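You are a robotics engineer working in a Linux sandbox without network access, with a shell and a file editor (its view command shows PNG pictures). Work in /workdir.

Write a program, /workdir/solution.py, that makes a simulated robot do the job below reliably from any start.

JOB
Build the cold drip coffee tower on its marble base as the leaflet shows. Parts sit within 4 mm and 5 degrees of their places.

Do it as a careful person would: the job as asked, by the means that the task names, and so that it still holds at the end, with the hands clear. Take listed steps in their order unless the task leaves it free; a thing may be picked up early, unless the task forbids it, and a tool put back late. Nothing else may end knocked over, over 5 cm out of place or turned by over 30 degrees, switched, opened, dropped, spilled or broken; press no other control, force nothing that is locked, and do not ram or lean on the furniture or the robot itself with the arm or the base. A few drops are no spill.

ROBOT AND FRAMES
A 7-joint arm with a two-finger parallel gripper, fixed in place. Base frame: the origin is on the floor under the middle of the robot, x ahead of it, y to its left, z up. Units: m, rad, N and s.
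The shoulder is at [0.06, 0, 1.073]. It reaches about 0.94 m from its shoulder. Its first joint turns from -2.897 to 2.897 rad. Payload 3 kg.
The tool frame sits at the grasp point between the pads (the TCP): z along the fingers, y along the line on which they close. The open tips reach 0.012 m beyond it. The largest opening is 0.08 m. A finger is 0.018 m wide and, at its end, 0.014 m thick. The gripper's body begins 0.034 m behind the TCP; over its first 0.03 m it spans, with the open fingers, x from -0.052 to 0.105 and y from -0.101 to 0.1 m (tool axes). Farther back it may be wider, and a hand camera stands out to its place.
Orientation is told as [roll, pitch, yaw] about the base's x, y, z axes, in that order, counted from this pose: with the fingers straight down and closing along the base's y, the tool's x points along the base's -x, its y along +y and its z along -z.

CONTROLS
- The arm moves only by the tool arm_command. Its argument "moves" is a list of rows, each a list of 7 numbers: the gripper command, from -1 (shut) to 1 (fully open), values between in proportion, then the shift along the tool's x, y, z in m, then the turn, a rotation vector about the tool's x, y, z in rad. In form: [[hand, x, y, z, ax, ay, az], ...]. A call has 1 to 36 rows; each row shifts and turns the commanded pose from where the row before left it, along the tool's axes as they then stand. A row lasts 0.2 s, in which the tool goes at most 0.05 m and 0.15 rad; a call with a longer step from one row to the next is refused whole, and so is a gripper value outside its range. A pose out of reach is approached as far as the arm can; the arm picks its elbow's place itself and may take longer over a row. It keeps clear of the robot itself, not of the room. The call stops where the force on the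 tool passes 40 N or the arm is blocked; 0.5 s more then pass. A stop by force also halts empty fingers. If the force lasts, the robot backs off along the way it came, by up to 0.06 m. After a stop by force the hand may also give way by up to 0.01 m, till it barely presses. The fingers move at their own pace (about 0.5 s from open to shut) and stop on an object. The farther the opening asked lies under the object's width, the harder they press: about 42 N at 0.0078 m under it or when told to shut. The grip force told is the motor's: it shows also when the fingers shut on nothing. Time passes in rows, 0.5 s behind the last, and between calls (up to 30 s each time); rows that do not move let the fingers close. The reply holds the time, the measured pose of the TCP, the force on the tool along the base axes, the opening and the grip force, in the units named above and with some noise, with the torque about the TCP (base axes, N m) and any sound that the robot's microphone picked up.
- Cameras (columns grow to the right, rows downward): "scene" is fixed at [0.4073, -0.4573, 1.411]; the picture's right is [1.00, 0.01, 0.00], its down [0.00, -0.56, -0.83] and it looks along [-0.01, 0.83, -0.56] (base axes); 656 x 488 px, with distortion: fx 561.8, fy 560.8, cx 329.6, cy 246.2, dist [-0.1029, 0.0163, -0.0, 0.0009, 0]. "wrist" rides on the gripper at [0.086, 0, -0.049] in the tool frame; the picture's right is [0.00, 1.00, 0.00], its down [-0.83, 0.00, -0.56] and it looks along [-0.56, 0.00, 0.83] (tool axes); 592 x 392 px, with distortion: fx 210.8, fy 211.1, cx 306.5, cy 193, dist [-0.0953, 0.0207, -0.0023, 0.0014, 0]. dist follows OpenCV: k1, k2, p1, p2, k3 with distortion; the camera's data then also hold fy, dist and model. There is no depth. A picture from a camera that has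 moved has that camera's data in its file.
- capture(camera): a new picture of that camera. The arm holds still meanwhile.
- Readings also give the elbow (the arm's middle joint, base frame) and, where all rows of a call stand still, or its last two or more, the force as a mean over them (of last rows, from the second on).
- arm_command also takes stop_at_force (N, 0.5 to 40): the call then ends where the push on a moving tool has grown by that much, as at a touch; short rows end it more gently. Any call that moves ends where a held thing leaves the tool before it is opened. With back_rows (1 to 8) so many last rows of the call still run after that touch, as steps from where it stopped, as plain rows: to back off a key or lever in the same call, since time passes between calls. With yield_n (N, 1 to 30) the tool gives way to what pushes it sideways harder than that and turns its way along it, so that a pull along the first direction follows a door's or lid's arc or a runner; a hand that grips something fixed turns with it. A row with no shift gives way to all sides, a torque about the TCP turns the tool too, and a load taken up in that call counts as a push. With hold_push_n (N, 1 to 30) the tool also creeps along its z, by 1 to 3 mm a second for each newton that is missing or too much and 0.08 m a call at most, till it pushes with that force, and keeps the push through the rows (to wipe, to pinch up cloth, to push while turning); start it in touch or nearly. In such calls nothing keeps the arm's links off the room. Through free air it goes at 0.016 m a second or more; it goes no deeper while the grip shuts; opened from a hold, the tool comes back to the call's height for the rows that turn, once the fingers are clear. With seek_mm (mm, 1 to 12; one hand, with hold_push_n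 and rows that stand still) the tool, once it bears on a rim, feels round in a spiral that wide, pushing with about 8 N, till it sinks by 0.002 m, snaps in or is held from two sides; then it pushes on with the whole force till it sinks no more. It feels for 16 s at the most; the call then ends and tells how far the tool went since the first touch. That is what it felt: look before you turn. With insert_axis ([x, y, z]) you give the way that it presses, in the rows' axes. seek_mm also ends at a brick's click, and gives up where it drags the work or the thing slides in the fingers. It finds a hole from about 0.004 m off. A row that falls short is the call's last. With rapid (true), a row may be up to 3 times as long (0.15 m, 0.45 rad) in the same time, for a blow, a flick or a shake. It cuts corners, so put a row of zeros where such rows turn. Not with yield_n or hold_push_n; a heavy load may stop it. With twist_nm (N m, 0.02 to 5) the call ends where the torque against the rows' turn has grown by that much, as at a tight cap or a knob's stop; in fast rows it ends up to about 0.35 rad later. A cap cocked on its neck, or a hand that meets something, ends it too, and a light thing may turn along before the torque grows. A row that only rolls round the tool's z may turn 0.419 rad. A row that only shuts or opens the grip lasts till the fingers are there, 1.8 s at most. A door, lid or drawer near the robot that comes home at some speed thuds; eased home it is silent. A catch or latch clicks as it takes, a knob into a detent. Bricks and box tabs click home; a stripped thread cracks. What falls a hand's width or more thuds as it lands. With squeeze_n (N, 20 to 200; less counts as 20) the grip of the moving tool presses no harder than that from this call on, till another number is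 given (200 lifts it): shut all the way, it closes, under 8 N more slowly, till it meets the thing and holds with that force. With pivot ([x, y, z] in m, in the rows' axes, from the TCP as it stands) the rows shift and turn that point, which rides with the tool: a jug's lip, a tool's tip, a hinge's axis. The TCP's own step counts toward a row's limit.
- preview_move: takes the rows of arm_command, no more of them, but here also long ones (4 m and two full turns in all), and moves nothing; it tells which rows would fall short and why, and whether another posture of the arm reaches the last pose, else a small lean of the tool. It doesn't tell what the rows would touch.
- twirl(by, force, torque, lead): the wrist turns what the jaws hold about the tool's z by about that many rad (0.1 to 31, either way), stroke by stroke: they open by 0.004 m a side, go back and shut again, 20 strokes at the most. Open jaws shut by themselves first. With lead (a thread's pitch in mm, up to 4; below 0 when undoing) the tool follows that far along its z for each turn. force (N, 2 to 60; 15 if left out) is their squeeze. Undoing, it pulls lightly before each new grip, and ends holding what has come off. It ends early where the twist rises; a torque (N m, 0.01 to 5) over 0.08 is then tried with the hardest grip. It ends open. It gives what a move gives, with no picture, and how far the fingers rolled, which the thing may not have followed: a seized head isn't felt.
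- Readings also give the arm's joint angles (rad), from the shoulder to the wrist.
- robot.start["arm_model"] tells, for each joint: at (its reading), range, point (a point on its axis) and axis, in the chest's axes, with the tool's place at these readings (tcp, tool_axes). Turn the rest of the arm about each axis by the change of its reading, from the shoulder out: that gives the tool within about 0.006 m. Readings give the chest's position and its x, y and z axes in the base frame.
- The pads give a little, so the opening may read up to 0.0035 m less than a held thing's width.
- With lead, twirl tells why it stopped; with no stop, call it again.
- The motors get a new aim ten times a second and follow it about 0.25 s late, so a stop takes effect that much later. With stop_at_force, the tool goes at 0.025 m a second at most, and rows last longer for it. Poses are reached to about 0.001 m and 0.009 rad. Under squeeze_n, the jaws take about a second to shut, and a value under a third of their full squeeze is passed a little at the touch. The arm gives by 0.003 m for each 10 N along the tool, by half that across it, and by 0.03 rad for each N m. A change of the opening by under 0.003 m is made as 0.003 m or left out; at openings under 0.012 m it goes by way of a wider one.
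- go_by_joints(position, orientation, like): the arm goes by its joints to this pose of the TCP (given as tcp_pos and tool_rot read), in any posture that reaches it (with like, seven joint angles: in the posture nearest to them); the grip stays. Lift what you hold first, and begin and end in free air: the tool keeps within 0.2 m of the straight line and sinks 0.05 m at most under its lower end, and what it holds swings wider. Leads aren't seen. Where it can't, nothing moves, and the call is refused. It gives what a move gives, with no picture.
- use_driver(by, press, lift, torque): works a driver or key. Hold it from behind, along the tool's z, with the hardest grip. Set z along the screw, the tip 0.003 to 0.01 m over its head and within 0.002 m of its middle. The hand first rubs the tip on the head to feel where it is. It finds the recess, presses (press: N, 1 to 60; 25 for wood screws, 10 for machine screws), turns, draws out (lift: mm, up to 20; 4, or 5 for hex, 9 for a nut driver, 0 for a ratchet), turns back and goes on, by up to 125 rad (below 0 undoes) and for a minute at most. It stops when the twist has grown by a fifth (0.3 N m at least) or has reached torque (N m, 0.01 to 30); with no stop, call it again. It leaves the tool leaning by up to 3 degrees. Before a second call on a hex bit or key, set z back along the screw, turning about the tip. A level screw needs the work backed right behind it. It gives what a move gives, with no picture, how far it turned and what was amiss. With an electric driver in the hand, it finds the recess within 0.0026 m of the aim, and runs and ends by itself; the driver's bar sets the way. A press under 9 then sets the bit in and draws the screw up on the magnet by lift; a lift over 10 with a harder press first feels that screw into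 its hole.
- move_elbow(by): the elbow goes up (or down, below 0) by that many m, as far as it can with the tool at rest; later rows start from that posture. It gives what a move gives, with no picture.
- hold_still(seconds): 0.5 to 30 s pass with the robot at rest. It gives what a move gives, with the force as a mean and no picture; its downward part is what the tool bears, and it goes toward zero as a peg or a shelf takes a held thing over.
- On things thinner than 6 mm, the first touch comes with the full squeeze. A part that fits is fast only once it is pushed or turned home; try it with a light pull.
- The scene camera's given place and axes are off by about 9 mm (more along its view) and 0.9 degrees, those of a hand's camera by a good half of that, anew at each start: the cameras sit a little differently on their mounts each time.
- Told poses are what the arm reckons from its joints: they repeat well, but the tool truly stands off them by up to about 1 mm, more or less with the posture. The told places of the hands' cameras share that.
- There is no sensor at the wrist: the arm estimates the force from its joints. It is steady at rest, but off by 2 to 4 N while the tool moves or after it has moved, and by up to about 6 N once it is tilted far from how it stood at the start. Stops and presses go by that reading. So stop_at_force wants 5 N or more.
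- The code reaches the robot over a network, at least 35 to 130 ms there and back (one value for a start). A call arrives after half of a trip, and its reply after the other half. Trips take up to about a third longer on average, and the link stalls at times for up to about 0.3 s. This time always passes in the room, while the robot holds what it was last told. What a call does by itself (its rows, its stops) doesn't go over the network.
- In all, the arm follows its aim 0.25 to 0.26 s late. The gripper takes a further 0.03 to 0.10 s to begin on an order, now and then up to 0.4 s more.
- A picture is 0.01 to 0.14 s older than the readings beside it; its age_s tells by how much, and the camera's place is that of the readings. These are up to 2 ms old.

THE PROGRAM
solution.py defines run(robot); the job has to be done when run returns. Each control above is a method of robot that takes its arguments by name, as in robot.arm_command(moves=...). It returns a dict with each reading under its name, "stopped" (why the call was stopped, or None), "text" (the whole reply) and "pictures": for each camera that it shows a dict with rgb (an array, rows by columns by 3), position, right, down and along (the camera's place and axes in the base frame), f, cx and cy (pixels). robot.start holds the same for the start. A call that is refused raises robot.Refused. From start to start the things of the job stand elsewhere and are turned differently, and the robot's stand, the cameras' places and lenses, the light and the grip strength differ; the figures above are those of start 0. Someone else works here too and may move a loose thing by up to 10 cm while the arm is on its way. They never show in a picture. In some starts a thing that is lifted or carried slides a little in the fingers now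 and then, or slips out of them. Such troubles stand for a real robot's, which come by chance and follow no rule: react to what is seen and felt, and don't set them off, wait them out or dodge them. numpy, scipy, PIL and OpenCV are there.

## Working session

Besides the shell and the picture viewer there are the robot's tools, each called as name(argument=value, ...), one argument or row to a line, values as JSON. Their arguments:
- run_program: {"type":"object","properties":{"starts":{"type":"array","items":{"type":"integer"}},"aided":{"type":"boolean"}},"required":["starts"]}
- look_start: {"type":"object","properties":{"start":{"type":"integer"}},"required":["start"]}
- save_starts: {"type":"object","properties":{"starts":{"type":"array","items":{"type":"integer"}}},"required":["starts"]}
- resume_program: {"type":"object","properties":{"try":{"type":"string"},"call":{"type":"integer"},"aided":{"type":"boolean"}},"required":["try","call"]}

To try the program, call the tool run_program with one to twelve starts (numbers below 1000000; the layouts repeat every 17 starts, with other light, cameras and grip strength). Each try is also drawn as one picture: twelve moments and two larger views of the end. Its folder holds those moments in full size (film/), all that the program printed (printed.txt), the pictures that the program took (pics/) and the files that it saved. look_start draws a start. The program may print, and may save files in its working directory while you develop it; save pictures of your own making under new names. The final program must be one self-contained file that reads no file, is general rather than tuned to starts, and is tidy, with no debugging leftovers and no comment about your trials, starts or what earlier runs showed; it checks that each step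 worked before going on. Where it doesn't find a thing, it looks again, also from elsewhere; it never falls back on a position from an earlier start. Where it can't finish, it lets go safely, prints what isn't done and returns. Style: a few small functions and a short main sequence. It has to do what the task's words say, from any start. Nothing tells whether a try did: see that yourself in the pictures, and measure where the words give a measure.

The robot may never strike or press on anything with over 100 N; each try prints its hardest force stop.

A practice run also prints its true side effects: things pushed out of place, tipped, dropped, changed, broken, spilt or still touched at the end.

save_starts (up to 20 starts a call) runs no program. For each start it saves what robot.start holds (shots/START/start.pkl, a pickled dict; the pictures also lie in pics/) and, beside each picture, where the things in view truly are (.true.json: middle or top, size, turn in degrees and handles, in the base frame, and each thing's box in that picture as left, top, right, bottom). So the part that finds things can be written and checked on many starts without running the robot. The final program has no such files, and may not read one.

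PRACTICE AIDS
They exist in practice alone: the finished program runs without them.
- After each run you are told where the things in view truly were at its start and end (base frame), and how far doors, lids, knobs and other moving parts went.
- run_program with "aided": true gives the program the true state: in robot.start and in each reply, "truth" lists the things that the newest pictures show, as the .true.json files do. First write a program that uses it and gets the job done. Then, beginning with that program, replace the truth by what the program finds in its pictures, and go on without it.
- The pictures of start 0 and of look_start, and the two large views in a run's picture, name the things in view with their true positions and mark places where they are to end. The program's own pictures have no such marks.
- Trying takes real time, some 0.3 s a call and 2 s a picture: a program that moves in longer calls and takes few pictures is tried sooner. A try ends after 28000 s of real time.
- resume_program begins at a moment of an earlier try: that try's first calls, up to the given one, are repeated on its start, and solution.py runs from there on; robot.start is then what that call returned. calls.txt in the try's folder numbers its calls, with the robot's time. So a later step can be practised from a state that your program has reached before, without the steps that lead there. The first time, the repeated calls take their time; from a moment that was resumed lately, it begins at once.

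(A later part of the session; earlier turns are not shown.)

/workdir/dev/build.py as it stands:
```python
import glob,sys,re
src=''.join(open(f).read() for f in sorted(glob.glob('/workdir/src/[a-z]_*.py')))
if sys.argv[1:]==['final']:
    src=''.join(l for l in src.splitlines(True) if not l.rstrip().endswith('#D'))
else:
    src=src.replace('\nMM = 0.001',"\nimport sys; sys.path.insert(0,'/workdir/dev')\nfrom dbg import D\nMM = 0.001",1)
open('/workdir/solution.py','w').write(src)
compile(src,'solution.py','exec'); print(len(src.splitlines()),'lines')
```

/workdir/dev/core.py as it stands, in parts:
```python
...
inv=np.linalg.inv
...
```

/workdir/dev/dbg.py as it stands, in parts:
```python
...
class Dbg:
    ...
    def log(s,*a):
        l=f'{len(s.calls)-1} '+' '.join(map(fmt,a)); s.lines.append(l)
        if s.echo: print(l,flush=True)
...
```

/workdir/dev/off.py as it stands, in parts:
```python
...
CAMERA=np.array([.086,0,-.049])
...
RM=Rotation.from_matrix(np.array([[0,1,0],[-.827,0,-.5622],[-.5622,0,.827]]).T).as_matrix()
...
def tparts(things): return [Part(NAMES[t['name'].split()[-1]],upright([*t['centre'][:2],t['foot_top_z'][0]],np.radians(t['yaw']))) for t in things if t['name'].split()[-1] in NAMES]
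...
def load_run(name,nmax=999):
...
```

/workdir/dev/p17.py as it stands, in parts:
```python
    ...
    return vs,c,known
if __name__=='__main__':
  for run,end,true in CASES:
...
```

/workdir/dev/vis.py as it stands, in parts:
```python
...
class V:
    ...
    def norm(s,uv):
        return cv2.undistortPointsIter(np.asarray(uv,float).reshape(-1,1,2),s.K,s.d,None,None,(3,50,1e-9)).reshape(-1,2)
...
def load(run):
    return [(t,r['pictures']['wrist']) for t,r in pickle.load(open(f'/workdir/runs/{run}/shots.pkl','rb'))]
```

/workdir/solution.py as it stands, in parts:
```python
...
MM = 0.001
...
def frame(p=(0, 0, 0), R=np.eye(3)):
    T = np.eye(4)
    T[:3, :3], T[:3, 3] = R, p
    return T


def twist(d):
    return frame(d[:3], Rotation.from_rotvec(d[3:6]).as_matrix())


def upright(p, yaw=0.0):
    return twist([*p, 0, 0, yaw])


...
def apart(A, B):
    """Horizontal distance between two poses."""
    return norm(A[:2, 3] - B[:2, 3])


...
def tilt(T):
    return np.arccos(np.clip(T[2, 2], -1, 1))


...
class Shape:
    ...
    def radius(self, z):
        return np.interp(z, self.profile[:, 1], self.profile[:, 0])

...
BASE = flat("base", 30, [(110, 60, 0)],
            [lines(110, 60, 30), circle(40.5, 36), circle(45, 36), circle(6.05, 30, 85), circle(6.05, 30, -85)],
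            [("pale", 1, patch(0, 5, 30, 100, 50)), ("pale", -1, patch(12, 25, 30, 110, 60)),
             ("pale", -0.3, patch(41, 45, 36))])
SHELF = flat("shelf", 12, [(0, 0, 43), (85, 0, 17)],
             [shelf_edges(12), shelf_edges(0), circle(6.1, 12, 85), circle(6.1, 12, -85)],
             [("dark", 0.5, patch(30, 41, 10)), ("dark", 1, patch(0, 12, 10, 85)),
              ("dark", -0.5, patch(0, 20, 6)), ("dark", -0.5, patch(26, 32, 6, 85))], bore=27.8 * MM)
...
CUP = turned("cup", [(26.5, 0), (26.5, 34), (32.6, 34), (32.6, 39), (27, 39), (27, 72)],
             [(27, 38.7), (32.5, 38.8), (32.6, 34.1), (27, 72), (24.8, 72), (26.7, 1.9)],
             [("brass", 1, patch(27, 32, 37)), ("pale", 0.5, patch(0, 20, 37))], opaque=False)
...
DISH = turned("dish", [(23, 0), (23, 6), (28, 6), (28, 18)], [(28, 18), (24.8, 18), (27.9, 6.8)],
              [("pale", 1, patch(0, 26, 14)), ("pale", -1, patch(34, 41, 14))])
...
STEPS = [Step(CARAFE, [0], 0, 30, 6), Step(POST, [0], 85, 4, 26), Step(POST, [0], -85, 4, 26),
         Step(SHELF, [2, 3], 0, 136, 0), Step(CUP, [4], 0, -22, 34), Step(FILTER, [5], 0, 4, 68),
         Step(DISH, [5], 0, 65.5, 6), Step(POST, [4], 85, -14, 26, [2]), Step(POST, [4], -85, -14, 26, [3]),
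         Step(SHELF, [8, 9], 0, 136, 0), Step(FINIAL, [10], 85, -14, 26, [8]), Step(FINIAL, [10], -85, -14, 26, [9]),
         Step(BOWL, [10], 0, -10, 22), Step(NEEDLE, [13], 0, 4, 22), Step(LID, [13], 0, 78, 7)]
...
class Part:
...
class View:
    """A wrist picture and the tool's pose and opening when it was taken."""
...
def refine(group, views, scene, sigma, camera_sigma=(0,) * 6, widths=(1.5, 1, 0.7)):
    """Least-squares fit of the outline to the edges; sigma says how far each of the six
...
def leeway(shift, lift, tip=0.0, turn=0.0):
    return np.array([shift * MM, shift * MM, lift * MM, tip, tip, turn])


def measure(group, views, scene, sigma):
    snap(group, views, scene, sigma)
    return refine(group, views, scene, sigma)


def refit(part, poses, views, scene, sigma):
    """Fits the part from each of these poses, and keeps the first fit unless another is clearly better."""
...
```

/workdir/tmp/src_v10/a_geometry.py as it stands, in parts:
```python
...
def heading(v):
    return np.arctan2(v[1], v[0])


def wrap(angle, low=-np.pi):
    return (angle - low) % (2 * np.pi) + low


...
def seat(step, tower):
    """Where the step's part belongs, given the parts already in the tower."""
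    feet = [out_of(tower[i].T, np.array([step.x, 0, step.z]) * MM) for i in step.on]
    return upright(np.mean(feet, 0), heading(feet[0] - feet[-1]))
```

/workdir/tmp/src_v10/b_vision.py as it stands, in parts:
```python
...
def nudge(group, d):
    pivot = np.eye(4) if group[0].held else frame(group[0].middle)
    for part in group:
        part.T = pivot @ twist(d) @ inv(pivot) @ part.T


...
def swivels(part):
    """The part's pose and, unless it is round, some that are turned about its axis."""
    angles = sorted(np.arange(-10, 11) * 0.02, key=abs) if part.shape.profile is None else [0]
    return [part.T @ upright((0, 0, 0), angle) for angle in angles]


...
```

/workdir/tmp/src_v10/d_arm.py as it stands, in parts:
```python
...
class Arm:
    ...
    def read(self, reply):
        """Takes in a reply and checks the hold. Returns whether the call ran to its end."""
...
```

```bash
cd /workdir; python3 dev/build.py final; grep -n STEP runs/053_start238/log.txt; awk '$1>=215 && $1<=490' runs/053_start238/log.txt | grep -vE '^[0-9]+ +(rooms|spot)' | cut -c1-150 | awk '!/^[0-9]+ +\./ || NR%3==0' | head -150
```

```text
1420 lines
11:65 STEP 0 finial MOVE 14.5 [1.25 -0.00]
29:94 STEP 1 carafe 29 [-0.00 -0.00]
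36:116 STEP 1 carafe 10.4 [-0.20 -0.00]
65:153 STEP 2 post 9.47 [-0.51 0.15]
101:196 STEP 3 post 9.38 [-0.45 0.15]
137:240 STEP 4 shelf 35.5 [-0.37 -0.00]
161:271 STEP 5 cup 23 [-0.02 -0.00]
200:318 STEP 6 filter 27 [0.04 -0.00]
253:410 STEP 6 filter 25.3 [-0.06 -0.00]
268:458 STEP 6 filter 25.2 [0.46 -0.00]
219  held 0.635 <-0.1 0.4 1.0> d[0.04 0.26 -0.56] tilt 0.5  
219  tower 0.603 <0.9 -0.2 1.1 y-0.5>
221  held 0.698 <0.1 -0.0 1.2> d[0.22 -0.01 -0.12] tilt 0.0  
221  tower 0.572 <0.9 -0.2 1.1 y-0.5>
221  under base <0.9 -0.3 1.1 y-0.4> d[-0.05 -0.05 0.00] tilt 0.0
222     . [0.08 0.19 0.00] [0.00 0.00] [-1.00 0.10 -0.80] z=0.8973
225     . [-0.10 -0.02 -0.10] [0.00 0.00] [0.70 1.00 -0.10] z=0.8903
228     . [-0.20 -0.12 -0.10] [0.00 0.00] [-0.50 0.70 -0.30] z=0.8833
231     . [-0.10 0.08 0.60] [0.00 0.00] [0.10 -0.10 -0.60] z=0.8763
234     . [0.10 0.18 0.30] [0.00 0.00] [-0.30 -0.80 -0.50] z=0.8693
235  down 0.503 <0.7 0.9 -33.4> [-1.30 -1.30 2.40]
240  placed 0.687 <0.4 0.5 1.2> d[0.28 0.24 0.00] tilt 0.0
240 STEP 4 shelf 35.5 [-0.37 -0.00]
244  seen 0.807 <0.4 0.5 1.2 y-0.0>
246  seen 0.657 <0.5 0.7 1.1 y-0.1>
249     . [0.05 -0.29 -0.29] [0.28 -0.41] [-0.30 0.70 1.30] z=0.7722
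252     . [0.05 -0.19 -0.07] [0.28 -0.41] [0.70 0.40 0.00] z=0.7546
253  width 0.0147 [0.60 0.20 -0.10]
254  placing 40 [1.31 -0.00]
259  held 0.69 <-0.8 0.2 0.7 y-0.5> d[0.72 -0.09 0.15] tilt 0.2  
259  tower 0.526 <0.5 -0.1 1.1 y-0.4>
261  held 0.67 <-0.5 0.2 1.1 y-0.5> d[-0.07 -0.01 0.06] tilt 0.0  
261  tower 0.484 <0.5 -0.2 1.2 y-0.4>
261  under post <0.7 0.3 1.2> d[0.06 0.18 0.00] tilt 0.0
261  under post <0.3 0.6 1.2> d[0.03 0.02 0.00] tilt 0.0
262     . [-0.56 0.22 0.25] [0.00 0.00] [-0.70 -0.70 0.40] z=0.8977
265     . [0.94 0.42 1.68] [0.44 -0.17] [-1.70 0.00 3.60] z=0.8932
266  down 0.179 <0.2 0.4 -7.7 y-0.4> [-0.50 0.30 7.60]
271  placed 0.659 <0.2 -0.6 0.9 y-0.3> d[0.64 0.57 0.00] tilt 0.0
271 STEP 5 cup 23 [-0.02 -0.00]
276  seen 0.45 <0.4 -0.4 1.3>
278  seen 0.443 <0.4 -0.1 1.5>
281     . [0.26 -0.09 -0.12] [0.22 0.23] [0.40 -1.20 1.30] z=0.8385
284     . [-0.04 0.21 0.28] [0.22 0.23] [-1.30 0.00 1.20] z=0.8205
287     . [0.26 0.41 0.38] [0.22 0.23] [-0.90 -0.10 1.60] z=0.8025
288  width 0.054 [-1.30 0.20 1.20]
289  placing 40 [-0.06 -0.00]
293  held 0.493 <0.1 0.4 1.0> d[0.01 0.19 0.03] tilt 0.2  
293  tower 0.5 <0.5 -0.4 1.0 y-0.4>
295  held 0.49 <0.1 0.3 1.2> d[-0.13 -0.15 0.01] tilt 0.2  
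295  tower 0.451 <0.5 -0.3 1.0 y-0.5>
295  under shelf <0.2 -0.4 1.0 y-0.4> d[0.03 0.16 0.00] tilt 0.0
297     . [0.15 0.26 0.36] [0.00 0.00] [-0.50 1.10 1.20] z=0.9549
300     . [0.35 0.26 0.52] [0.00 0.00] [-2.50 0.80 0.70] z=0.9478
303     . [0.25 0.16 0.49] [0.00 0.00] [-0.90 -1.00 0.20] z=0.9406
306     . [0.05 0.16 0.56] [0.00 0.00] [-1.10 -0.20 0.10] z=0.9334
309     . [0.05 0.06 0.42] [0.00 0.00] [0.70 -1.20 0.70] z=0.9263
312     . [-0.65 0.06 0.69] [0.00 0.00] [0.40 0.20 1.10] z=0.9191
313  down -0.632 <-0.5 0.7 -42.6> [-0.80 -0.60 4.60]
318  placed 0.533 <-0.7 -0.3 1.8> d[-0.03 -0.14 0.00] tilt 0.0
318 STEP 6 filter 27 [0.04 -0.00]
322  seen 0.69 <0.6 0.4 1.7>
324  seen 0.708 <0.4 0.3 1.9>
327     . [-0.32 -0.38 0.02] [-0.29 -0.19] [-0.60 0.80 1.40] z=0.8234
330     . [0.08 0.62 0.82] [-0.04 0.12] [-1.70 -0.90 1.30] z=0.8129
333  width 0.0123 [-0.20 -0.60 1.90]
334  placing 27 [-0.13 0.00]
338  held 0.609 <0.2 0.7 1.2 T1> d[0.12 -0.26 -0.11] tilt 0.6  
338  tower 0.389 <0.6 -0.2 1.7 y-0.4>
340  held 0.65 <0.2 0.4 0.9> d[-0.04 -0.02 -0.01] tilt 0.1  
340  tower 0.374 <0.4 -0.4 2.0 y-0.5>
340  under cup <-0.9 -0.6 2.0> d[0.07 0.03 0.00] tilt 0.0
343     . [0.31 0.38 -0.79] [0.07 0.27] [-2.60 -1.00 -0.60] z=0.9960
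346     . [-0.39 -0.52 -0.19] [-0.59 0.16] [-0.50 0.60 1.00] z=0.9960
349     . [-1.03 0.83 0.11] [-0.28 0.57] [-0.50 -2.50 1.20] z=0.9885
352     . [-1.03 1.13 0.31] [-0.28 0.57] [-0.40 -0.50 1.40] z=0.9810
355     . [-0.63 1.13 0.31] [-0.28 0.57] [-1.00 0.20 2.10] z=0.9735
358     . [-0.73 1.33 0.11] [-0.28 0.57] [0.00 0.60 2.10] z=0.9660
361     . [-0.53 1.13 -0.49] [-0.28 0.57] [-2.00 1.70 1.30] z=0.9585
364     . [-0.83 1.03 0.21] [-0.28 0.57] [-0.80 0.00 0.00] z=0.9510
367     . [-0.83 1.33 0.31] [-0.28 0.57] [1.30 0.10 0.60] z=0.9435
370     . [-0.73 1.13 0.21] [-0.28 0.57] [0.00 -1.90 1.10] z=0.9360
370  down 11.2 <-0.5 1.4 -64.3> [0.00 -1.90 1.10]
376  placed 0.141 <-1.9 -3.5 3.7> d[-0.25 0.98 0.00] tilt 0.0
392 TROUBLE the filter sits askew
410 found () missing ()
410 STEP 6 filter 25.3 [-0.06 -0.00]
415  seen 0.369 <-0.3 -0.5 2.0>
417  seen 0.451 <-0.5 -0.4 2.3>
419     . [0.59 -0.50 -0.44] [0.09 -0.40] [0.00 0.40 0.10] z=0.9458
422     . [-0.01 -0.20 0.06] [-0.19 -0.14] [1.00 -0.70 2.40] z=0.9458
423 touch [0.10 -1.40 3.60] [0.43 0.44 0.94]
424 TROUBLE something is in the way to the filter
440  seat 0.443 <-0.0 -0.1 1.9> d[1.64 4.44 -1.81] tilt 0.0
440 TROUBLE the filter sits askew
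458 found () missing ()
458 STEP 6 filter 25.2 [0.46 -0.00]
463  seen 0.474 <0.0 -0.1 1.6>
465  seen 0.463 <-0.1 -0.1 2.1>
467 touch [-0.80 -1.20 3.00] [0.43 0.44 0.94]
467     . [0.09 -0.01 2.69] [0.00 0.00] [-0.80 -1.20 3.00] z=0.9403
468 TROUBLE something is in the way to the filter
485  seat 0.434 <-0.2 -0.1 2.0> d[1.42 4.37 -1.64] tilt 0.0
485 TROUBLE the filter sits askew
```

```bash
cd /workdir/dev; cat > p25.py <<'EOF'
import pickle,sys,numpy as np
np.set_printoptions(precision=4,suppress=True,linewidth=200)
C=pickle.load(open(f'../runs/{sys.argv[1]}/calls.pkl','rb'))
for i in range(int(sys.argv[2]),int(sys.argv[3])+1):
    n,k,r=C[i]
    if 'tcp_pos' in r: print(i,n[:8],len(k.get('moves',[])),np.round(k['moves'][0],4) if 'moves' in k else '',r['tcp_pos'],r['tool_rot'],r['gripper_width'],r['contact_force'],(r.get('stopped') or '')[:40],r.get('heard') or '')
    else: print(i,n,[(t['name'].split()[-1],t['centre'],t['tilt']) for t in r.get('truth',[]) if t['name'].split()[-1] in('cup','disc','dish') or t['centre'][2]>.88])
EOF
python3 p25.py 053_start238 338 347; python3 p25.py 053_start238 366 377; sed -n '/^def standoff/,/^def /p;/^def raised/,/^def /p' ../src/c_planning.py
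```

```text
338 capture [('shelf', [0.431, 0.438, 0.886], 0), ('cup', [0.431, 0.437, 0.894], 0), ('disc', [0.43, 0.436, 1.004], 1), ('dish', [0.22, 0.523, 0.749], 0)]
339 arm_comm 4 [-1.      0.     -0.0005  0.0003 -0.0111 -0.0013 -0.0001] [0.4306, 0.4361, 1.0014] [0.007, -0.005, 0.736] 0.0123 [-2.5, 0.3, 0.6]  
340 capture [('shelf', [0.431, 0.438, 0.886], 0), ('cup', [0.431, 0.437, 0.894], 0), ('disc', [0.43, 0.436, 0.968], 0), ('dish', [0.22, 0.523, 0.749], 0)]
341 arm_comm 2 [-1.      0.0006  0.0018  0.0037 -0.0025 -0.0005 -0.    ] [0.4308, 0.4366, 0.996] [0.007, -0.005, 0.736] 0.0123 [-2.1, -0.6, 0.3]  
342 arm_comm 2 [-1.      0.0007  0.0019 -0.002   0.     -0.      0.    ] [0.4299, 0.4353, 0.9965] [0.007, -0.005, 0.736] 0.0123 [-1.4, 0.6, -0.1]  
343 arm_comm 2 [-1.     -0.0005  0.0022 -0.0016  0.     -0.      0.    ] [0.4307, 0.4365, 0.9952] [0.007, -0.005, 0.736] 0.0123 [-2.6, -1.0, -0.6]  
344 arm_comm 2 [-1.      0.0006  0.002  -0.0026  0.     -0.      0.    ] [0.4299, 0.4361, 0.9964] [0.007, -0.005, 0.736] 0.0123 [-1.2, 0.6, -0.4]  
345 arm_comm 2 [-1.     -0.0001  0.0017 -0.0016  0.     -0.      0.    ] [0.4314, 0.4359, 0.9958] [0.007, -0.005, 0.736] 0.0123 [-0.9, 0.4, -0.8]  
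346 arm_comm 2 [-1.      0.0007  0.0027 -0.0021  0.     -0.      0.    ] [0.43, 0.4356, 0.9958] [0.007, -0.005, 0.736] 0.0123 [-0.5, 0.6, 1.0]  
347 arm_comm 1 [-1.     -0.0005  0.0001  0.0023  0.     -0.      0.    ] [0.4295, 0.4367, 0.9937] [0.007, -0.005, 0.736] 0.0123 [-0.4, -0.3, 1.6]  
366 arm_comm 1 [-1.      0.     -0.      0.0025  0.     -0.      0.    ] [0.4299, 0.4373, 0.9462] [0.007, -0.005, 0.736] 0.0123 [0.6, 0.1, 0.4]  
367 arm_comm 1 [-1.      0.     -0.      0.0025  0.     -0.      0.    ] [0.4298, 0.4373, 0.9438] [0.007, -0.005, 0.736] 0.0123 [1.3, 0.1, 0.6]  
368 arm_comm 1 [-1.      0.     -0.      0.0025  0.     -0.      0.    ] [0.4298, 0.4373, 0.941] [0.007, -0.005, 0.736] 0.0123 [0.7, 0.1, 0.1]  
369 arm_comm 1 [-1.      0.     -0.      0.0025  0.     -0.      0.    ] [0.4298, 0.4372, 0.9384] [0.007, -0.005, 0.736] 0.0123 [0.2, -0.5, 0.9]  
370 arm_comm 1 [-1.      0.     -0.      0.0025  0.     -0.      0.    ] [0.4299, 0.4371, 0.9362] [0.007, -0.005, 0.736] 0.0123 [0.0, -1.9, 1.1]  
371 arm_comm 1 [-1.  0. -0.  0.  0. -0.  0.] [0.4299, 0.437, 0.936] [0.007, -0.005, 0.736] 0.0123 [0.1, -2.0, 1.2]  
372 arm_comm 3 [-0.6  0.   0.   0.   0.   0.   0. ] [0.4298, 0.4371, 0.936] [0.007, -0.005, 0.736] 0.0135 [0.0, -1.8, 1.5]  
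373 arm_comm 3 [-1.  0.  0.  0.  0.  0.  0.] [0.4298, 0.4371, 0.936] [0.011, -0.007, 0.737] 0.0 [0.2, -2.1, 1.0]  
374 arm_comm 1 [-1.     -0.0001  0.0002 -0.0212  0.     -0.      0.    ] [0.4298, 0.4372, 0.9574] [0.011, -0.007, 0.737] 0.0 [0.2, -1.1, -0.5]  
375 arm_comm 3 [-1.     -0.0001  0.0011 -0.02    0.0005 -0.0032  0.0027] [0.4295, 0.4376, 0.9775] [0.011, -0.007, 0.737] 0.0 [-1.3, -0.2, 0.6]  
376 capture [('shelf', [0.432, 0.44, 0.886], 0), ('cup', [0.432, 0.44, 0.894], 0), ('disc', [0.432, 0.441, 0.89], 0), ('dish', [0.22, 0.523, 0.749], 0)]
377 arm_comm 4 [-1.     -0.      0.0005 -0.0001 -0.     -0.      0.    ] [0.4293, 0.4379, 0.9798] [0.011, -0.007, 0.737] 0.0 [-1.6, 0.4, 1.0]  
def raised(T, height):
    """The pose lifted by this much, and drawn in as far as the arm's reach demands."""
    T = frame(UP * height) @ T
    arm = arm_joints(T)[1] - SHOULDER
    excess = norm(arm[:2]) - np.sqrt(max(STRETCH ** 2 - arm[2] ** 2, 0.04))
    return frame(-unit(arm * [1, 1, 0]) * max(excess, 0)) @ T


@lru_cache
def hand_points(opening):
def standoff(part, grip):
    """Where the open fingers are clear of the part, before and after this grip."""
    if part.fallen:
        return grip @ frame(-0.04 * UP)
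    return frame(UP * (part.top + 0.013 - fingertips(grip))) @ grip


def beneath(shape, T, scene):
```

```bash
cd /workdir; cat src/c_planning.py
```

```text
# ---------------------------------------------------------------- planning

# From each joint to the next, and on to the TCP; the joints turn about z and y by turns.
LINKS = np.array([[0, 0, 0], [0, 0, 0], [0.0825, 0, 0.316], [-0.0825, 0, 0.384], [0, 0, 0], [-0.088, 0, 0], [0, 0, 0.207]])
UPPER_ARM, FOREARM, STRETCH = norm(LINKS[2]), norm(LINKS[3]), 0.706
# The joints are kept off their stops, and the wrist off the straight pose in which it locks.
LIMITS = np.array([[-2.7, 2.7], [-1.6, 1.6], [-1, 1], [0.7, 2.97], [-2.6, 2.6], [0.2, 3.0], [-3.5, 1.9]])


def tool_at(angles):
    T = frame(SHOULDER)
    for i, (angle, link) in enumerate(zip(angles, LINKS)):
        T = T @ twist(angle * np.eye(6)[5 - i % 2]) @ frame(link)
    return T


def arm_joints(T):
    """Elbow, wrist, flange and the forearm's axis for this tool pose, with the elbow up."""
    axis = T[:3, 2]
    wrist = flange = T[:3, 3] - LINKS[6, 2] * axis
    for _ in range(5):
        x, y, z = wrist - SHOULDER
        d, slope = norm([x, y, z]), np.arctan2(z, np.hypot(x, y))
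        rise, fall = (np.arccos(max(min((a * a + d * d - b * b) / (2 * a * d), 1), -1))
                      for a, b in ((UPPER_ARM, FOREARM), (FOREARM, UPPER_ARM)))
        upper, fore = (np.array([x, y, np.hypot(x, y) * np.tan(a)]) * np.cos(a) / np.hypot(x, y)
                       for a in (slope + rise, slope - fall + np.arctan(LINKS[3, 0] / LINKS[3, 2])))
        across = fore - axis * (axis @ fore)
        wrist = flange + LINKS[5, 0] * across / norm(across)
    return SHOULDER + UPPER_ARM * upper, wrist, flange, fore


def posture(T):
    """The joint angles for this tool pose, with the elbow up."""
    elbow, wrist, _, fore = arm_joints(T)
    swing = heading(wrist - SHOULDER)
    upper, lower = (np.arctan2(v[0] * np.cos(swing) + v[1] * np.sin(swing), v[2]) for v in (elbow - SHOULDER, fore))
    upper, lower = upper - np.arctan(LINKS[2, 0] / LINKS[2, 2]), wrap(lower, 0)
    roll, bend, spin = (Rotation.from_euler("ZY", [swing, lower]).inv() * Rotation.from_matrix(T[:3, :3])).as_euler("ZYZ")
    return np.array([swing, upper, 0, lower - upper, roll, bend, wrap(spin, LIMITS[6].mean() - np.pi)])


def orientation(T):
    return Rotation.from_matrix(T[:3, :3] * [-1, 1, -1]).as_euler("xyz")


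def coordinates(T):
    """Radius, azimuth, height, yaw from the azimuth and lean of a tool pose."""
    (_, pitch, yaw), azimuth = orientation(T), heading(T[:3, 3] - SHOULDER)
    return np.array([norm((T[:3, 3] - SHOULDER)[:2]), azimuth, T[2, 3], wrap(yaw - azimuth, -2.35), -pitch])


def from_coordinates(radius, azimuth, z, turn, lean):
    return tool_pose(polar(radius, azimuth, z), azimuth + turn, lean)


def reachable(T):
    angles = posture(T)
    within = (LIMITS[:, 0] < angles) & (angles < LIMITS[:, 1])
    return within.all() and norm(tool_at(angles)[:3, 3] - T[:3, 3]) < 5 * MM and T[2, 2] < -0.55


def raised(T, height):
    """The pose lifted by this much, and drawn in as far as the arm's reach demands."""
    T = frame(UP * height) @ T
    arm = arm_joints(T)[1] - SHOULDER
    excess = norm(arm[:2]) - np.sqrt(max(STRETCH ** 2 - arm[2] ** 2, 0.04))
    return frame(-unit(arm * [1, 1, 0]) * max(excess, 0)) @ T


@lru_cache
def hand_points(opening):
    """Points on the skin of the hand; the fourth column is 1 on the fingers."""
    points = []
    for i, (low, high) in enumerate(hand_boxes(opening)):
        P = lattice(low, high, 9 * MM if high[2] > -50 * MM else 15 * MM).reshape(-1, 3)
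        P = P[((P == high) | (P == low) & [True, True, False]).any(1)]
        points.append(np.c_[P, np.full(len(P), i < 6)])
    return np.vstack(points)


def arm_spheres(T):
    elbow, wrist, flange, _ = arm_joints(T)
    left, back = np.cross(unit(flange - wrist), T[:3, 2]), unit(elbow - wrist)
    links = [(elbow, wrist, 0.062, 14), (wrist, flange, 0.06, 4), (flange, T[:3, 3] - 0.14 * T[:3, 2], 0.05, 4),
             (wrist + 0.08 * left, wrist + 0.07 * left + 0.14 * back, 0.056, 6)]
    return np.vstack([np.c_[np.linspace(a, b, n), np.full(n, r)] for a, b, r, n in links])


def clearance(T, opening, scene, load=None, touched=()):
    """Least distance of the hand, the arm and its load from the table and the scene.
    The fingers and the load may come close to the table and to what is to be touched."""
    hand, spheres = hand_points(opening), arm_spheres(T)
    P = np.r_[spheres[:, :3], out_of(T, hand[:, :3])]
    if load is not None:
        ring = load.shape.edges[::2, :3] * [1, 1, 0]
        P = np.vstack([P] + [out_of(T @ load.T, ring + UP * z) for z in np.linspace(0, load.shape.height, 3)])
    radius, close = np.zeros(len(P)), np.ones(len(P), bool)
    radius[:len(spheres)] = spheres[:, 3]
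    close[:len(spheres) + len(hand)] = np.r_[np.zeros(len(spheres)), hand[:, 3]]
    room = min(0.04, (P[:, 2] - radius - TABLE)[~close].min())
    for part in scene:
        bound = part.shape.blocks.sum(1).max() + part.shape.height * np.sin(tilt(part.T)) + room + radius
        near = (P[:, 2] - radius < part.top + room + 0.01) & (abs(P[:, 0] - part.T[0, 3]) < bound)
        near &= (abs(P[:, 1] - part.T[1, 3]) < bound) & ~(close & (part in touched))
        if near.any():
            room = min(room, (part.distance(P[near]) - radius[near]).min())
    return room


def column_clearance(T, opening, scene, load, touched, enough):
    """Clearance at a working pose and on the way up from it."""
    if not all(map(reachable, (T, frame(UP * 0.04) @ T, raised(T, max(1.1 - T[2, 3], 0.04))))):
        return -1.0
    room = clearance(T, opening, scene, None, touched)
    for height in (0.04, 0.08, 0.12, 0.17, 0.23, 0.3):
        above = raised(T, height)
        if room > enough and (height == 0.04 or apart(above, T) > MM):
            room = min(room, clearance(above, opening, [p for p in scene if p not in touched], load))
    return room


def best_pose(poses, room_at):
    """Of (awkwardness, pose) pairs the one that best trades comfort against clearance,
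    with its clearance. room_at(pose, enough) may stop early once it falls under enough."""
    ample, worth = 14 * MM, 4 / (14 * MM)
    best, best_room, best_merit = None, -1.0, -np.inf
    for awkward, pose in sorted(poses, key=lambda item: item[0]):
        enough = max((best_merit + awkward) / worth, 0)
        if enough >= ample:
            break
        room = room_at(pose, enough)
        if room > enough:
            best, best_room, best_merit = pose, room, min(room, ample) * worth - awkward
    return best, best_room


def awkwardness(T):
    return 0.12 * coordinates(T)[3] ** 2 + 1.5 * (np.pi - tilt(T))


def fingertips(T, opening=0.0):
    """The height of the fingers' lowest corner."""
    return T[2, 3] - abs(T[2, :3]) @ [9 * MM, opening / 2 + 14.5 * MM, 12 * MM]


def standing_grips(part, rack):
    """Grips all round the part; some are square to the rack, as the narrow gaps are."""
    grip, square = GRIPS[part.shape], heading((part if part.shape is SHELF else rack).T[:, 0])
    turns, leans = np.radians(np.arange(0, 360, 10)), np.arange(-4, 5) * 0.15
    for turn, lean, aside in product(turns, leans, {grip.offset, -grip.offset}):
        if abs(lean) <= grip.lean + 0.01 and (part.shape is not SHELF or abs(np.cos(turn)) > 0.7):
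            height = (grip.tips + 12 * np.cos(lean) + 9 * abs(np.sin(lean))) * MM
            yield tool_pose(part.T[:3, 3] + UP * height, square + turn, lean) @ frame([0, aside * MM, 0])


def fallen_grips(part):
    """Grips across the part's axis, from straight above or slanting from either end."""
    grip, leans = GRIPS[part.shape], tilt(part.T) + np.arange(-9, 10) * 0.1
    places = [(grip.tips + part.shape.height / MM) / 2] + [90, 60] * (part.shape is POST)
    ways = list(product([grip], places, leans[(leans > 0) & (leans < 2.4)]))
    if foot := FOOT_GRIPS.get(part.shape):
        ways += product([foot], [foot.tips], leans[leans > 1.6])
    rolls = np.arange(5) * np.pi / 5 if tilt(part.T) > 3 else (0, -0.25, 0.25)
    for (grip, z, lean), roll, flip in product(ways, rolls, (0, np.pi)):
        for aside in {grip.offset, -grip.offset}:
            T = part.T @ tool_pose(UP * z * MM, roll, lean) @ upright([0, aside * MM, -4 * MM], flip)
            lift = max(TABLE + 1.5 * MM - fingertips(T, grip.opening * MM), 2 * MM)
            if lift * -T[2, 2] < 4.5 * MM:      # else the pads would hold it by their very tips
                yield frame(UP * lift) @ T
    if part.shape is FINIAL and tilt(part.T) < 3:
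        for side, lean in product((-np.pi / 2, np.pi / 2), np.arange(-5, 6) * 0.15):
            T = tool_pose(part.middle, heading(part.T[:, 2]) + side, lean)
            yield frame(UP * (TABLE + 1.5 * MM - fingertips(T))) @ T


def standoff(part, grip):
    """Where the open fingers are clear of the part, before and after this grip."""
    if part.fallen:
        return grip @ frame(-0.04 * UP)
    return frame(UP * (part.top + 0.013 - fingertips(grip))) @ grip


def beneath(shape, T, scene):
    """The parts that one of this shape stands on or in at T."""
    return [p for p in scene if p.shape in KIT and p.gap(T[:3, 3]) < 0
            or shape is SHELF and p.shape is POST and apart(p.T, T) < 0.09 and p.top < T[2, 3] + 5 * MM]


def plan_placing(load, goal, scene, enough=0.0):
    """The tool pose that puts the held part at the goal, and its clearance."""
    if Part(load.shape, goal).fallen:       # it is rolled so that the fingers stand level
        ways = [goal @ upright((0, 0, 0), -heading(load.T[2]))]
    else:
        turns = np.radians(range(0, 360, 180 if load.shape is SHELF else 15))
        ways = [upright(goal[:3, 3], turn) @ frame(R=goal[:3, :3]) for turn in turns]
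    touched, opening = beneath(load.shape, goal, scene), load.rule.release * MM
    return best_pose([(awkwardness(T), T) for T in ways @ inv(load.T)],
                     lambda T, least: column_clearance(T, opening, scene, load, touched, max(least, enough)))


def plan_grip(part, goal, scene, tried=()):
    """A tool pose that grips the part and can also put it at the goal, and its clearance.
    Poses like those that were tried before come last."""
    others, rack = [p for p in scene if p is not part], next(p for p in scene if p.shape is RACK)
    grips, touched = fallen_grips(part) if part.fallen else standing_grips(part, rack), [part]
    if not part.fallen:
        touched += beneath(part.shape, part.T, others) + [rack] * (part.shape in (POST, NEEDLE, FINIAL))

    def room_at(T, enough):
        load = Part(part.shape, inv(T) @ part.T, held=True)
        room = min(column_clearance(pose, load.rule.opening * MM, others + [part], load, touched, enough)
                   for pose in [T] + [standoff(part, T)] * int(part.fallen))
        return room if room <= enough else min(room, plan_placing(load, goal, others, enough)[1])

    def cost(T):
        return awkwardness(T) + 2 * sum(apart(T, old) < 0.01 and angle_between(T, old) < 0.5 for old in tried)
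    return best_pose([(cost(T), T) for T in grips], room_at)


def plan_move(part, goals, scene, tried=()):
    """Grip, clearance and goal for that one of the goals to which the part is best taken."""
    return max(((*plan_grip(part, goal, scene, tried), goal) for goal in goals),
               key=lambda plan: plan[1], default=(None, -1.0, None))


def choose(shape, goal, loose, rest, tried=()):
    """Grip, clearance and part for that one of the loose parts of this shape which is best got at.
    One that sits askew on the goal has to be taken first."""
    parts = [part for part in loose if part.shape is shape]
    plans = [(*plan_grip(part, goal, loose + rest, tried), part)
             for part in [p for p in parts if apart(p.T, goal) < 0.02] or parts]
    return max(plans, key=lambda plan: plan[1], default=(None, -1.0, None))


def rehearse(steps, tower, loose, fixed):
    """Goes through the steps in thought. Returns the clearance that each loose part will have."""
    rooms = {}
    for step in steps:
        goal = seat(step, tower)
        _, room, part = choose(step.shape, goal, [p for p in loose if p not in rooms], tower + fixed)
        if part:
            rooms[part] = room
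        tower = tower + [Part(step.shape, goal)]
    return rooms


def roomiest(spots, scene, shape):
    """A few poses on these spots, well apart, where the shape stands farthest from all else."""
    poses = []
    for _ in range(5):
        gaps = np.min([part.gap(spots) for part in scene + [Part(shape, T) for T in poses]], 0)
        if len(spots) and gaps.max() > shape.blocks.sum(1).max() + 0.015:
            poses.append(upright(spots[gaps.argmax()]))
    return poses


def vantage(T, scene):
    """The pose, raised as far as it takes to keep well clear of the scene."""
    T = raised(T, 0)
    while clearance(T, 0.0, scene) < 0.03:
        T = raised(T, 0.02)
    return T


def shaft(T, level):
    """Poses from T up to this level, as straight up as the arm's reach allows."""
    height = level - T[2, 3]
    return [T] + [raised(T, h) for h in np.linspace(0, height, int(height / 0.045) + 2)[1:] if h > MM]


def sweep(start, goal, step):
    """Evenly spaced postures from one tool pose to another, at most step apart in any joint."""
    a, b = posture(start), posture(goal)
    return np.linspace(a, b, int(abs(b - a).max() / step) + 2)


def crossing(start, goal, opening, scene, load):
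    """The lowest level at which the arm can swing from above start to above goal."""
    for level in np.arange(max(start[2, 3], goal[2, 3], 0.92 + (norm(load.T[:3, 3]) if load else 0)), 1.36, 0.025):
        postures = sweep(shaft(start, level)[-1], shaft(goal, level)[-1], 0.05)
        if all(clearance(tool_at(angles), opening, scene, load) > 0.025 for angles in postures):
            return level
    raise Trouble("there is no clear way for the arm")
```

```bash
cd /workdir/dev; cat > p26.py <<'EOF'
import pickle,sys,glob,re,numpy as np
np.set_printoptions(precision=1,suppress=True,linewidth=200)
rows=[]
for d in sorted(glob.glob('../runs/0[3-5]*_start*')):
    try: L=open(d+'/log.txt').read().split('\n')
    except: continue
    st=[i for i,l in enumerate(L) if re.match(r'\d+ STEP 6 filter \d',l)]
    if not st: continue
    dn=[l for l in L[st[0]:st[0]+70] if ' down ' in l][:1]; pl=[l for l in L[st[0]:st[0]+70] if ' placed ' in l][:1]
    if not dn or not pl: continue
    try: C=pickle.load(open(d+'/calls.pkl','rb'))
    except: continue
    i=int(dn[0].split()[0]); j=int(pl[0].split()[0]); h=max(k for k in range(i) if C[k][0]=='capture')
    W=[round(C[k][2]['gripper_width']*1000,1) for k in range(i,i+4)]
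    T=[round(C[k][2]['clock']-C[k-1][2]['clock'],1) for k in range(i+2,i+4)]
    rot=np.abs(np.array(C[i+3][2]['tool_rot'])-C[i+1][2]['tool_rot']).max()
    g=lambda k,n:[np.array(t['centre'])*1000 for t in C[k][2].get('truth',[]) if t['name'].endswith(n)]
    a,b=g(h,'cup'),g(j,'cup')
    mv=(b[0]-a[0])[:2] if a and b else None
    off=(np.array(C[i][2]['tcp_pos'])*1000-a[0])[:2] if a else None
    print(d[8:].replace('_start',':'),W[1:],T,'rot %.3f'%rot,'mv',mv,'off',off,(C[i+2][2].get('stopped') or '')[:20],(C[i+3][2].get('stopped') or '')[:20],pl[0].split()[2])
EOF
timeout 550 python3 p26.py > ../tmp/p26.txt; wc -l ../tmp/p26.txt; tail -70 ../tmp/p26.txt
```

```text
31 ../tmp/p26.txt
030:141 [12.3, 15.7, 0.0] [1.1, 1.4] rot 0.002 mv [0. 0.] off [0.  0.2]   0.288
030:144 [12.6, 15.2, 0.0] [1.7, 1.5] rot 0.002 mv [ 0. -1.] off [ 1.8 -0.1]   0.347
033:153 [12.3, 15.5, 0.0] [1.2, 1.5] rot 0.009 mv [ 1. -1.] off [ 0.5 -0.5]   0.376
034:155 [12.5, 15.6, 0.0] [1.7, 1.4] rot 0.001 mv [ 0. -1.] off [ 0.2 -0.9]   0.437
034:156 [12.6, 15.3, 0.0] [1.2, 1.3] rot 0.002 mv [ 0. -1.] off [-0.3 -0.7]   0.39
034:157 [12.3, 15.4, 0.0] [1.2, 1.6] rot 0.000 mv [0. 0.] off [0.5 0.2]   0.505
034:158 [12.5, 15.6, 0.0] [1.4, 1.4] rot 0.000 mv [ 0. -1.] off [-0.2  0.2]   0.418
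034:159 [12.5, 15.3, 0.0] [1.7, 1.5] rot 0.000 mv [0. 0.] off [0.4 0.5]   0.421
034:160 [12.5, 15.3, 0.0] [1.2, 1.4] rot 0.008 mv [-1.  0.] off [-1.5  0.3]   0.562
034:161 [12.5, 15.2, 0.0] [1.7, 1.8] rot 0.002 mv [0. 0.] off [ 0.  -0.1]   0.309
034:162 [12.7, 15.1, 0.0] [1.1, 1.4] rot 0.002 mv [0. 0.] off [0.2 0.4]   0.367
034:163 [12.6, 15.6, 0.0] [1.7, 1.3] rot 0.002 mv [0. 1.] off [-1.4  0.4]   0.351
034:164 [12.5, 15.1, 0.0] [1.2, 1.5] rot 0.000 mv [0. 0.] off [ 0.5 -0.6]   0.51
034:165 [12.3, 14.7, 0.0] [1.4, 1.4] rot 0.007 mv [-2. -1.] off [1.5 0.7]   0.214
035:166 [12.5, 15.1, 0.0] [1.1, 1.2] rot 0.002 mv [0. 1.] off [0.  0.8]   0.359
035:167 [12.5, 15.5, 0.0] [1.2, 1.5] rot 0.000 mv [1. 0.] off [0.5 0.8]   0.382
035:168 [12.2, 15.5, 0.0] [1.7, 1.3] rot 0.000 mv [-1.  1.] off [-1.4  0.4]   0.441
035:169 [12.6, 15.2, 0.0] [1.7, 1.6] rot 0.000 mv [0. 0.] off [-0.5  0.2]   0.348
035:170 [12.3, 15.4, 0.0] [1.2, 1.7] rot 0.007 mv [0. 0.] off [0.2 0.2]   0.335
035:171 [12.5, 15.5, 0.0] [1.1, 1.6] rot 0.000 mv [0. 0.] off [-0.2  0.2]   0.434
036:172 [12.7, 15.1, 0.0] [1.1, 1.6] rot 0.002 mv [0. 1.] off [-0.8  1.1]   0.429
036:175 [12.5, 15.4, 0.0] [1.1, 1.8] rot 0.002 mv [0. 1.] off [-1.2  1.4]   0.414
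036:179 [12.6, 15.5, 0.0] [1.2, 1.4] rot 0.000 mv [1. 0.] off [ 0.4 -0.1]   0.304
036:184 [12.5, 15.6, 0.0] [1.7, 1.6] rot 0.000 mv [-1.  0.] off [0.7 0.6]   0.384
044:1056 [12.7, 15.1, 0.0] [1.2, 1.6] rot 0.008 mv [0. 0.] off [-0.1 -1. ]   0.362
044:1068 [12.7, 14.9, 0.0] [1.2, 1.5] rot 0.000 mv [0. 0.] off [-0.1  1.6]   0.448
044:1072 [11.5, 14.3, 0.0] [1.8, 1.6] rot 0.001 mv [0. 1.] off [0.2 1.5]   0.417
044:1102 [12.5, 15.2, 0.0] [1.7, 1.3] rot 0.002 mv [0. 0.] off [0.5 0.3]   0.319
044:189 [12.9, 15.1, 0.0] [1.7, 1.5] rot 0.000 mv [0. 0.] off [ 0.3 -0.5]   0.419
053:228 [12.5, 14.5, 0.0] [1.2, 1.6] rot 0.002 mv [0. 0.] off [0.7 1.7]   0.455
053:238 [12.3, 13.5, 0.0] [1.7, 1.3] rot 0.004 mv [1. 3.] off [-1.1  0.1]   0.141
```

```bash
cd /workdir/dev; cat > p27.py <<'EOF'
# cache the inspection views (and the hover views before them) of logged, aided runs
from off import *
import re
out=[]
for d in sorted(glob.glob('../runs/0[2-5]*_start*')):
    if not os.path.exists(d+'/log.txt') or not os.path.exists(d+'/calls.pkl'): continue
    L=open(d+'/log.txt').read().split('\n')
    if sum(' placed ' in l for l in L)<7 or '<' not in ''.join(L[:40]): continue
    name=d.split('/')[-1]
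    if int(name[:3])<30: continue
    try: job,V,C=load_run(name)
    except Exception as e: print(name,e); continue
    n=None; hov=[]; eps=[]
    for l in L:
        w=l.split()
        if len(w)<3: continue
        if w[1]=='STEP': n=int(w[2]); hov=[]
        elif w[1]=='held' and int(w[0]) in V: hov.append(V[int(w[0])])
        elif w[1]=='down': down=float(w[2])
        elif w[1]=='placed' and n and int(w[0]) in V: eps.append(dict(n=n,view=V[int(w[0])],hover=hov[:1]+hov[-1:],down=down,line=l))
    for e in eps:
        for v in [e['view']]+e['hover']: v.raw=None
    pickle.dump(eps,open(f'../tmp/insp_{name}.pkl','wb')); print(name,len(eps),end='; ',flush=True)
EOF
df -h /workdir | tail -1; OMP_NUM_THREADS=1 timeout 570 python3 p27.py; du -ch ../tmp/insp_* | tail -1; nproc; free -m
```

```text
/dev/vda        252G   16G   66G  19% /
030_start141 11; 030_start144 15; 031_start146 13; 031_start148 14; 033_start153 15; 034_start155 15; 034_start156 15; 034_start157 15; 034_start158 15; 034_start159 15; 034_start160 15; 034_start161 15; 034_start162 15; 034_start163 15; 034_start164 15; 034_start165 15; 035_start166 11; 035_start167 15; 035_start168 11; 035_start169 12; 035_start170 11; 035_start171 15; 036_start172 12; 036_start175 15; 036_start179 15; 036_start184 12; 044_start1056 15; 044_start1068 15; 044_start1072 15; 044_start1102 15; 044_start189 15; 053_start228 15; 5.0G	total
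2
               total        used        free      shared  buff/cache   available
Mem:            3984         402        2220          13        1630        3582
Swap:              0           0           0
```

```bash
cd /workdir/dev; cmp ../solution.py ../tmp/solution_v10.py && echo "solution is v10"; cat > p28.py <<'EOF'
# tilt measured in the inspection view
from off import *
def caught(part, depth):
    tip=depth/2/part.shape.radius(0)
    return [part.T]+[part.T@upright((0,0,0),a)@twist([-0.002,0,depth/2,0,tip,0]) for a in np.arange(6)*np.pi/3]
def test(view,n,parts,tag):
    step=STEPS[n-1]; cands=[p for p in parts if p.shape is step.shape]
    if not cands: return
    part=min(cands,key=lambda p:apart(p.T,view.tool)); rest=[p for p in parts if p is not part]
    part=replace(part,T=upright(part.T[:3,3]+[0,0,.0014]))
    s0=refit(part,[part.T],[view],rest,leeway(.6,0,0,.01))
    a=replace(part); s1=measure([a],[view],rest,leeway(1,1.5,.05))
    b=replace(part); s2=refit(b,caught(b,step.depth*MM),[view],rest,leeway(.6,.5,.01))
    return s0,s1,np.degrees(tilt(a.T)),(a.middle-part.middle)[2]*1000,s2,np.degrees(tilt(b.T))
if __name__=='__main__':
    R=defaultdict(list)
    for f in sorted(glob.glob('../tmp/insp_*.pkl')):
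        for e in pickle.load(open(f,'rb')):
            if e['n'] in (1,7,15):
                r=test(e['view'],e['n'],tparts(e['view'].truth),f)
                if r: R[e['n']].append((*r,e['down']))
    for n,r in R.items():
        r=np.array(r); print(STEPS[n-1].shape.name,len(r)); print(' s0',np.percentile(r[:,0],[0,50,100]),'gain free',np.percentile(r[:,1]-r[:,0],[0,50,100]),'tilt',np.percentile(r[:,2],[0,50,90,100]),'dz',np.percentile(r[:,3],[0,50,100]))
        print(' gain hyp',np.percentile(r[:,4]-r[:,0],[0,50,100]),'tilt',np.percentile(r[:,5],[0,50,90,100]),'down',np.percentile(r[:,6],[0,10,50,90,100]))
EOF
OMP_NUM_THREADS=1 timeout 500 python3 p28.py
cat > p29.py <<'EOF'
from p28 import *
def folder_views(run,nums):
    F=sorted(glob.glob(f'../runs/{run}/pics/*_wrist.png'),key=lambda f:int(f.split('/')[-1][:-10])); mount=frame(CAMERA,RM); out={}
    for n in nums:
        j=json.load(open(F[n][:-3]+'json')); j['rgb']=cv2.imread(F[n])[...,::-1].copy()
        R=Rotation.from_matrix(np.c_[j['right'],j['down'],j['along']]).as_matrix()
        v=View(j,frame(j['position'],R)@inv(frame(CAMERA,RM)),0.0 if n<16 else .068,mount); v.raw=j['rgb']; out[n]=v
    return out
if __name__=='__main__':
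    V=folder_views('051_start238',[*range(1,16),54]); base=Part(BASE,upright([.429,.436,.74],np.radians(84)))
    print(refine([base],[V[i] for i in range(1,16)],[],leeway(10,5,0,.1),[.005]*3+[.012]*3,(8,8,5,3,2,1,.7,.7)),base.T[:3,3])
    parts=[base,Part(SHELF,upright([.429,.437,.88],np.radians(83))),Part(CUP,upright([.430,.436,.858])),Part(DISH,upright([.430,.436,.9235]))]
    print(test(V[54],7,parts,''))
EOF
OMP_NUM_THREADS=1 timeout 200 python3 p29.py
```

```text
solution is v10
carafe 32
 s0 [0.271  0.4153 0.6793] gain free [0.0308 0.0793 0.1996] tilt [0.1018 0.3526 0.5075 0.6571] dz [-1.766  -0.7762  0.4131]
 gain hyp [0.0013 0.0472 0.125 ] tilt [0.0312 0.1487 0.2334 0.3306] down [-0.262   0.1023  0.3995  0.6317  0.952 ]
dish 32
 s0 [0.1792 0.4069 0.6662] gain free [0.001  0.2393 0.4418] tilt [0.0499 0.2385 0.5973 1.2084] dz [-2.5417 -1.2363  0.1138]
 gain hyp [-0.0002  0.1485  0.2638] tilt [0.024  0.2455 0.3344 0.4356] down [-0.839  -0.4529 -0.212   0.1272  0.417 ]
lid 23
 s0 [0.2903 0.3936 0.5108] gain free [-0.056   0.1075  0.2331] tilt [0.0589 0.6409 1.0101 1.0909] dz [-2.8586 -1.4184 -0.2689]
 gain hyp [0.0141 0.0792 0.1355] tilt [0.1288 0.3371 0.4219 0.4763] down [-0.082   0.0809  0.437   0.774   0.825 ]
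0.691826237918337 [0.4292 0.4368 0.7391]
(np.float64(0.29968334558435755), np.float64(0.6946581437161377), np.float64(7.266222177737084), np.float64(1.2762329689363083), np.float64(0.4150986962184119), np.float64(7.295007445194814))
```

```bash
cd /workdir/dev; cat > p30.py <<'EOF'
from off import *
def true_tower(view,n,base):
    T=tparts(view.truth); best=None
    for flip in (0,np.pi):
        tower=[Part(BASE,base.T@upright((0,0,0),flip))]
        for step in STEPS[:n]:
            g=seat(step,tower); c=[p for p in T if p.shape is step.shape and norm((p.T-g)[:3,3])<.008]
            if c:
                g=upright(c[0].T[:3,3],heading(g[:,0])+(wrap(2*(heading(c[0].T[:,0])-heading(g[:,0])))/2 if step.shape is SHELF else 0))
            tower.append(Part(step.shape,g))
        d=apart(tower[-1].T,view.tool)
        if best is None or d<best[0]: best=d,tower
    return best[1]
def episodes_():
    for f in sorted(glob.glob('../tmp/insp_*.pkl')):
        E=pickle.load(open(f,'rb')); base=None
        for e in E:
            b=[p for p in tparts(e['view'].truth) if p.shape is BASE]; base=b[0] if b else base
            yield f,e,base
if __name__=='__main__':
    R=defaultdict(list)
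    for f,e,base in episodes_():
        n,view=e['n'],e['view']; step=STEPS[n-1]; tower=true_tower(view,n,base); true=tower.pop(); nudge(tower,[0,0,.001,0,0,0])
        part=Part(step.shape,seat(step,tower)); measure(tower,[view],tower+[part],leeway(1,.7,0,.006)); part.T=seat(step,tower)
        s0=refit(part,swivels(part),[view],tower,leeway(.6,0,0,.01)); d0=apart(part.T,seat(step,tower))
        a=replace(part); s1=measure([a],[view],tower,leeway(1,1.5,.05)); g=Part(step.shape,seat(step,tower))
        R[n].append((s0,s1,np.degrees(tilt(a.T)),(a.middle-g.middle)[2]*1000,d0*1000,norm((a.middle-g.middle)[:2])*1000,e['down']))
    np.set_printoptions(precision=2)
    for n,r in sorted(R.items()):
        r=np.nan_to_num(np.array(r)); p=lambda i,*q:np.percentile(r[:,i],q)
        print(n,STEPS[n-1].shape.name,len(r),'s0',p(0,0,50),'s1',p(1,0,50),'tilt',p(2,50,100),'dz',p(3,0,100),'xy0',p(4,100),'xy',p(5,100),'down',p(6,0,100))
EOF
OMP_NUM_THREADS=1 timeout 570 python3 p30.py
```

```text
1 carafe 32 s0 [0.17 0.46] s1 [0.35 0.51] tilt [0.35 0.64] dz [-0.36  0.83] xy0 [0.78] xy [0.89] down [-0.26  0.95]
2 post 32 s0 [0.48 0.67] s1 [0.56 0.71] tilt [0.25 0.64] dz [-1.48  0.46] xy0 [1.08] xy [1.99] down [-1.19  0.92]
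3 post 32 s0 [0.57 0.72] s1 [0.66 0.76] tilt [0.16 0.43] dz [-1.31  0.65] xy0 [0.9] xy [1.21] down [-0.15  0.82]
4 shelf 32 s0 [0.34 0.57] s1 [0.54 0.67] tilt [0.28 0.45] dz [-1.28  0.19] xy0 [0.97] xy [1.03] down [-1.03  0.24]
5 cup 32 s0 [0.27 0.46] s1 [0.39 0.48] tilt [0.09 1.14] dz [-0.87  1.28] xy0 [1.31] xy [1.56] down [-0.03  0.57]
6 filter 32 s0 [0.29 0.39] s1 [0.33 0.43] tilt [0.51 2.33] dz [-0.94  0.94] xy0 [1.15] xy [1.81] down [10.3 11.8]
7 dish 32 s0 [0.38 0.55] s1 [0.51 0.66] tilt [0.21 1.09] dz [-1.4 -0. ] xy0 [1.21] xy [1.12] down [-0.84  0.42]
8 post 32 s0 [0.43 0.56] s1 [0.46 0.63] tilt [0.25 0.93] dz [-1.11  0.96] xy0 [1.24] xy [1.64] down [-1.55  1.69]
9 post 32 s0 [0.38 0.58] s1 [0.39 0.64] tilt [0.3  0.67] dz [-1.79  0.67] xy0 [1.4] xy [2.05] down [-1.84  1.81]
10 shelf 33 s0 [0.2  0.42] s1 [0.54 0.65] tilt [0.22 0.52] dz [-1.96  0.5 ] xy0 [1.75] xy [1.56] down [-0.97  0.46]
11 finial 32 s0 [0.31 0.41] s1 [0.34 0.48] tilt [1.54 4.01] dz [-1.31  0.67] xy0 [1.08] xy [1.7] down [-0.33  1.69]
12 finial 28 s0 [0.26 0.43] s1 [0.23 0.46] tilt [1.31 5.11] dz [-1.37  0.76] xy0 [1.19] xy [2.07] down [-2.56  4.28]
13 bowl 25 s0 [0.28 0.39] s1 [0.36 0.42] tilt [0.13 1.13] dz [-0.94  0.3 ] xy0 [1.11] xy [2.12] down [-0.05  0.88]
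14 needle 23 s0 [0.37 0.47] s1 [0.37 0.48] tilt [1.72 6.03] dz [-0.38  0.75] xy0 [0.81] xy [3.32] down [0.16 0.99]
15 lid 23 s0 [0.37 0.47] s1 [0.42 0.48] tilt [0.87 1.27] dz [-2.41  0.3 ] xy0 [0.69] xy [0.96] down [-0.08  0.82]
```

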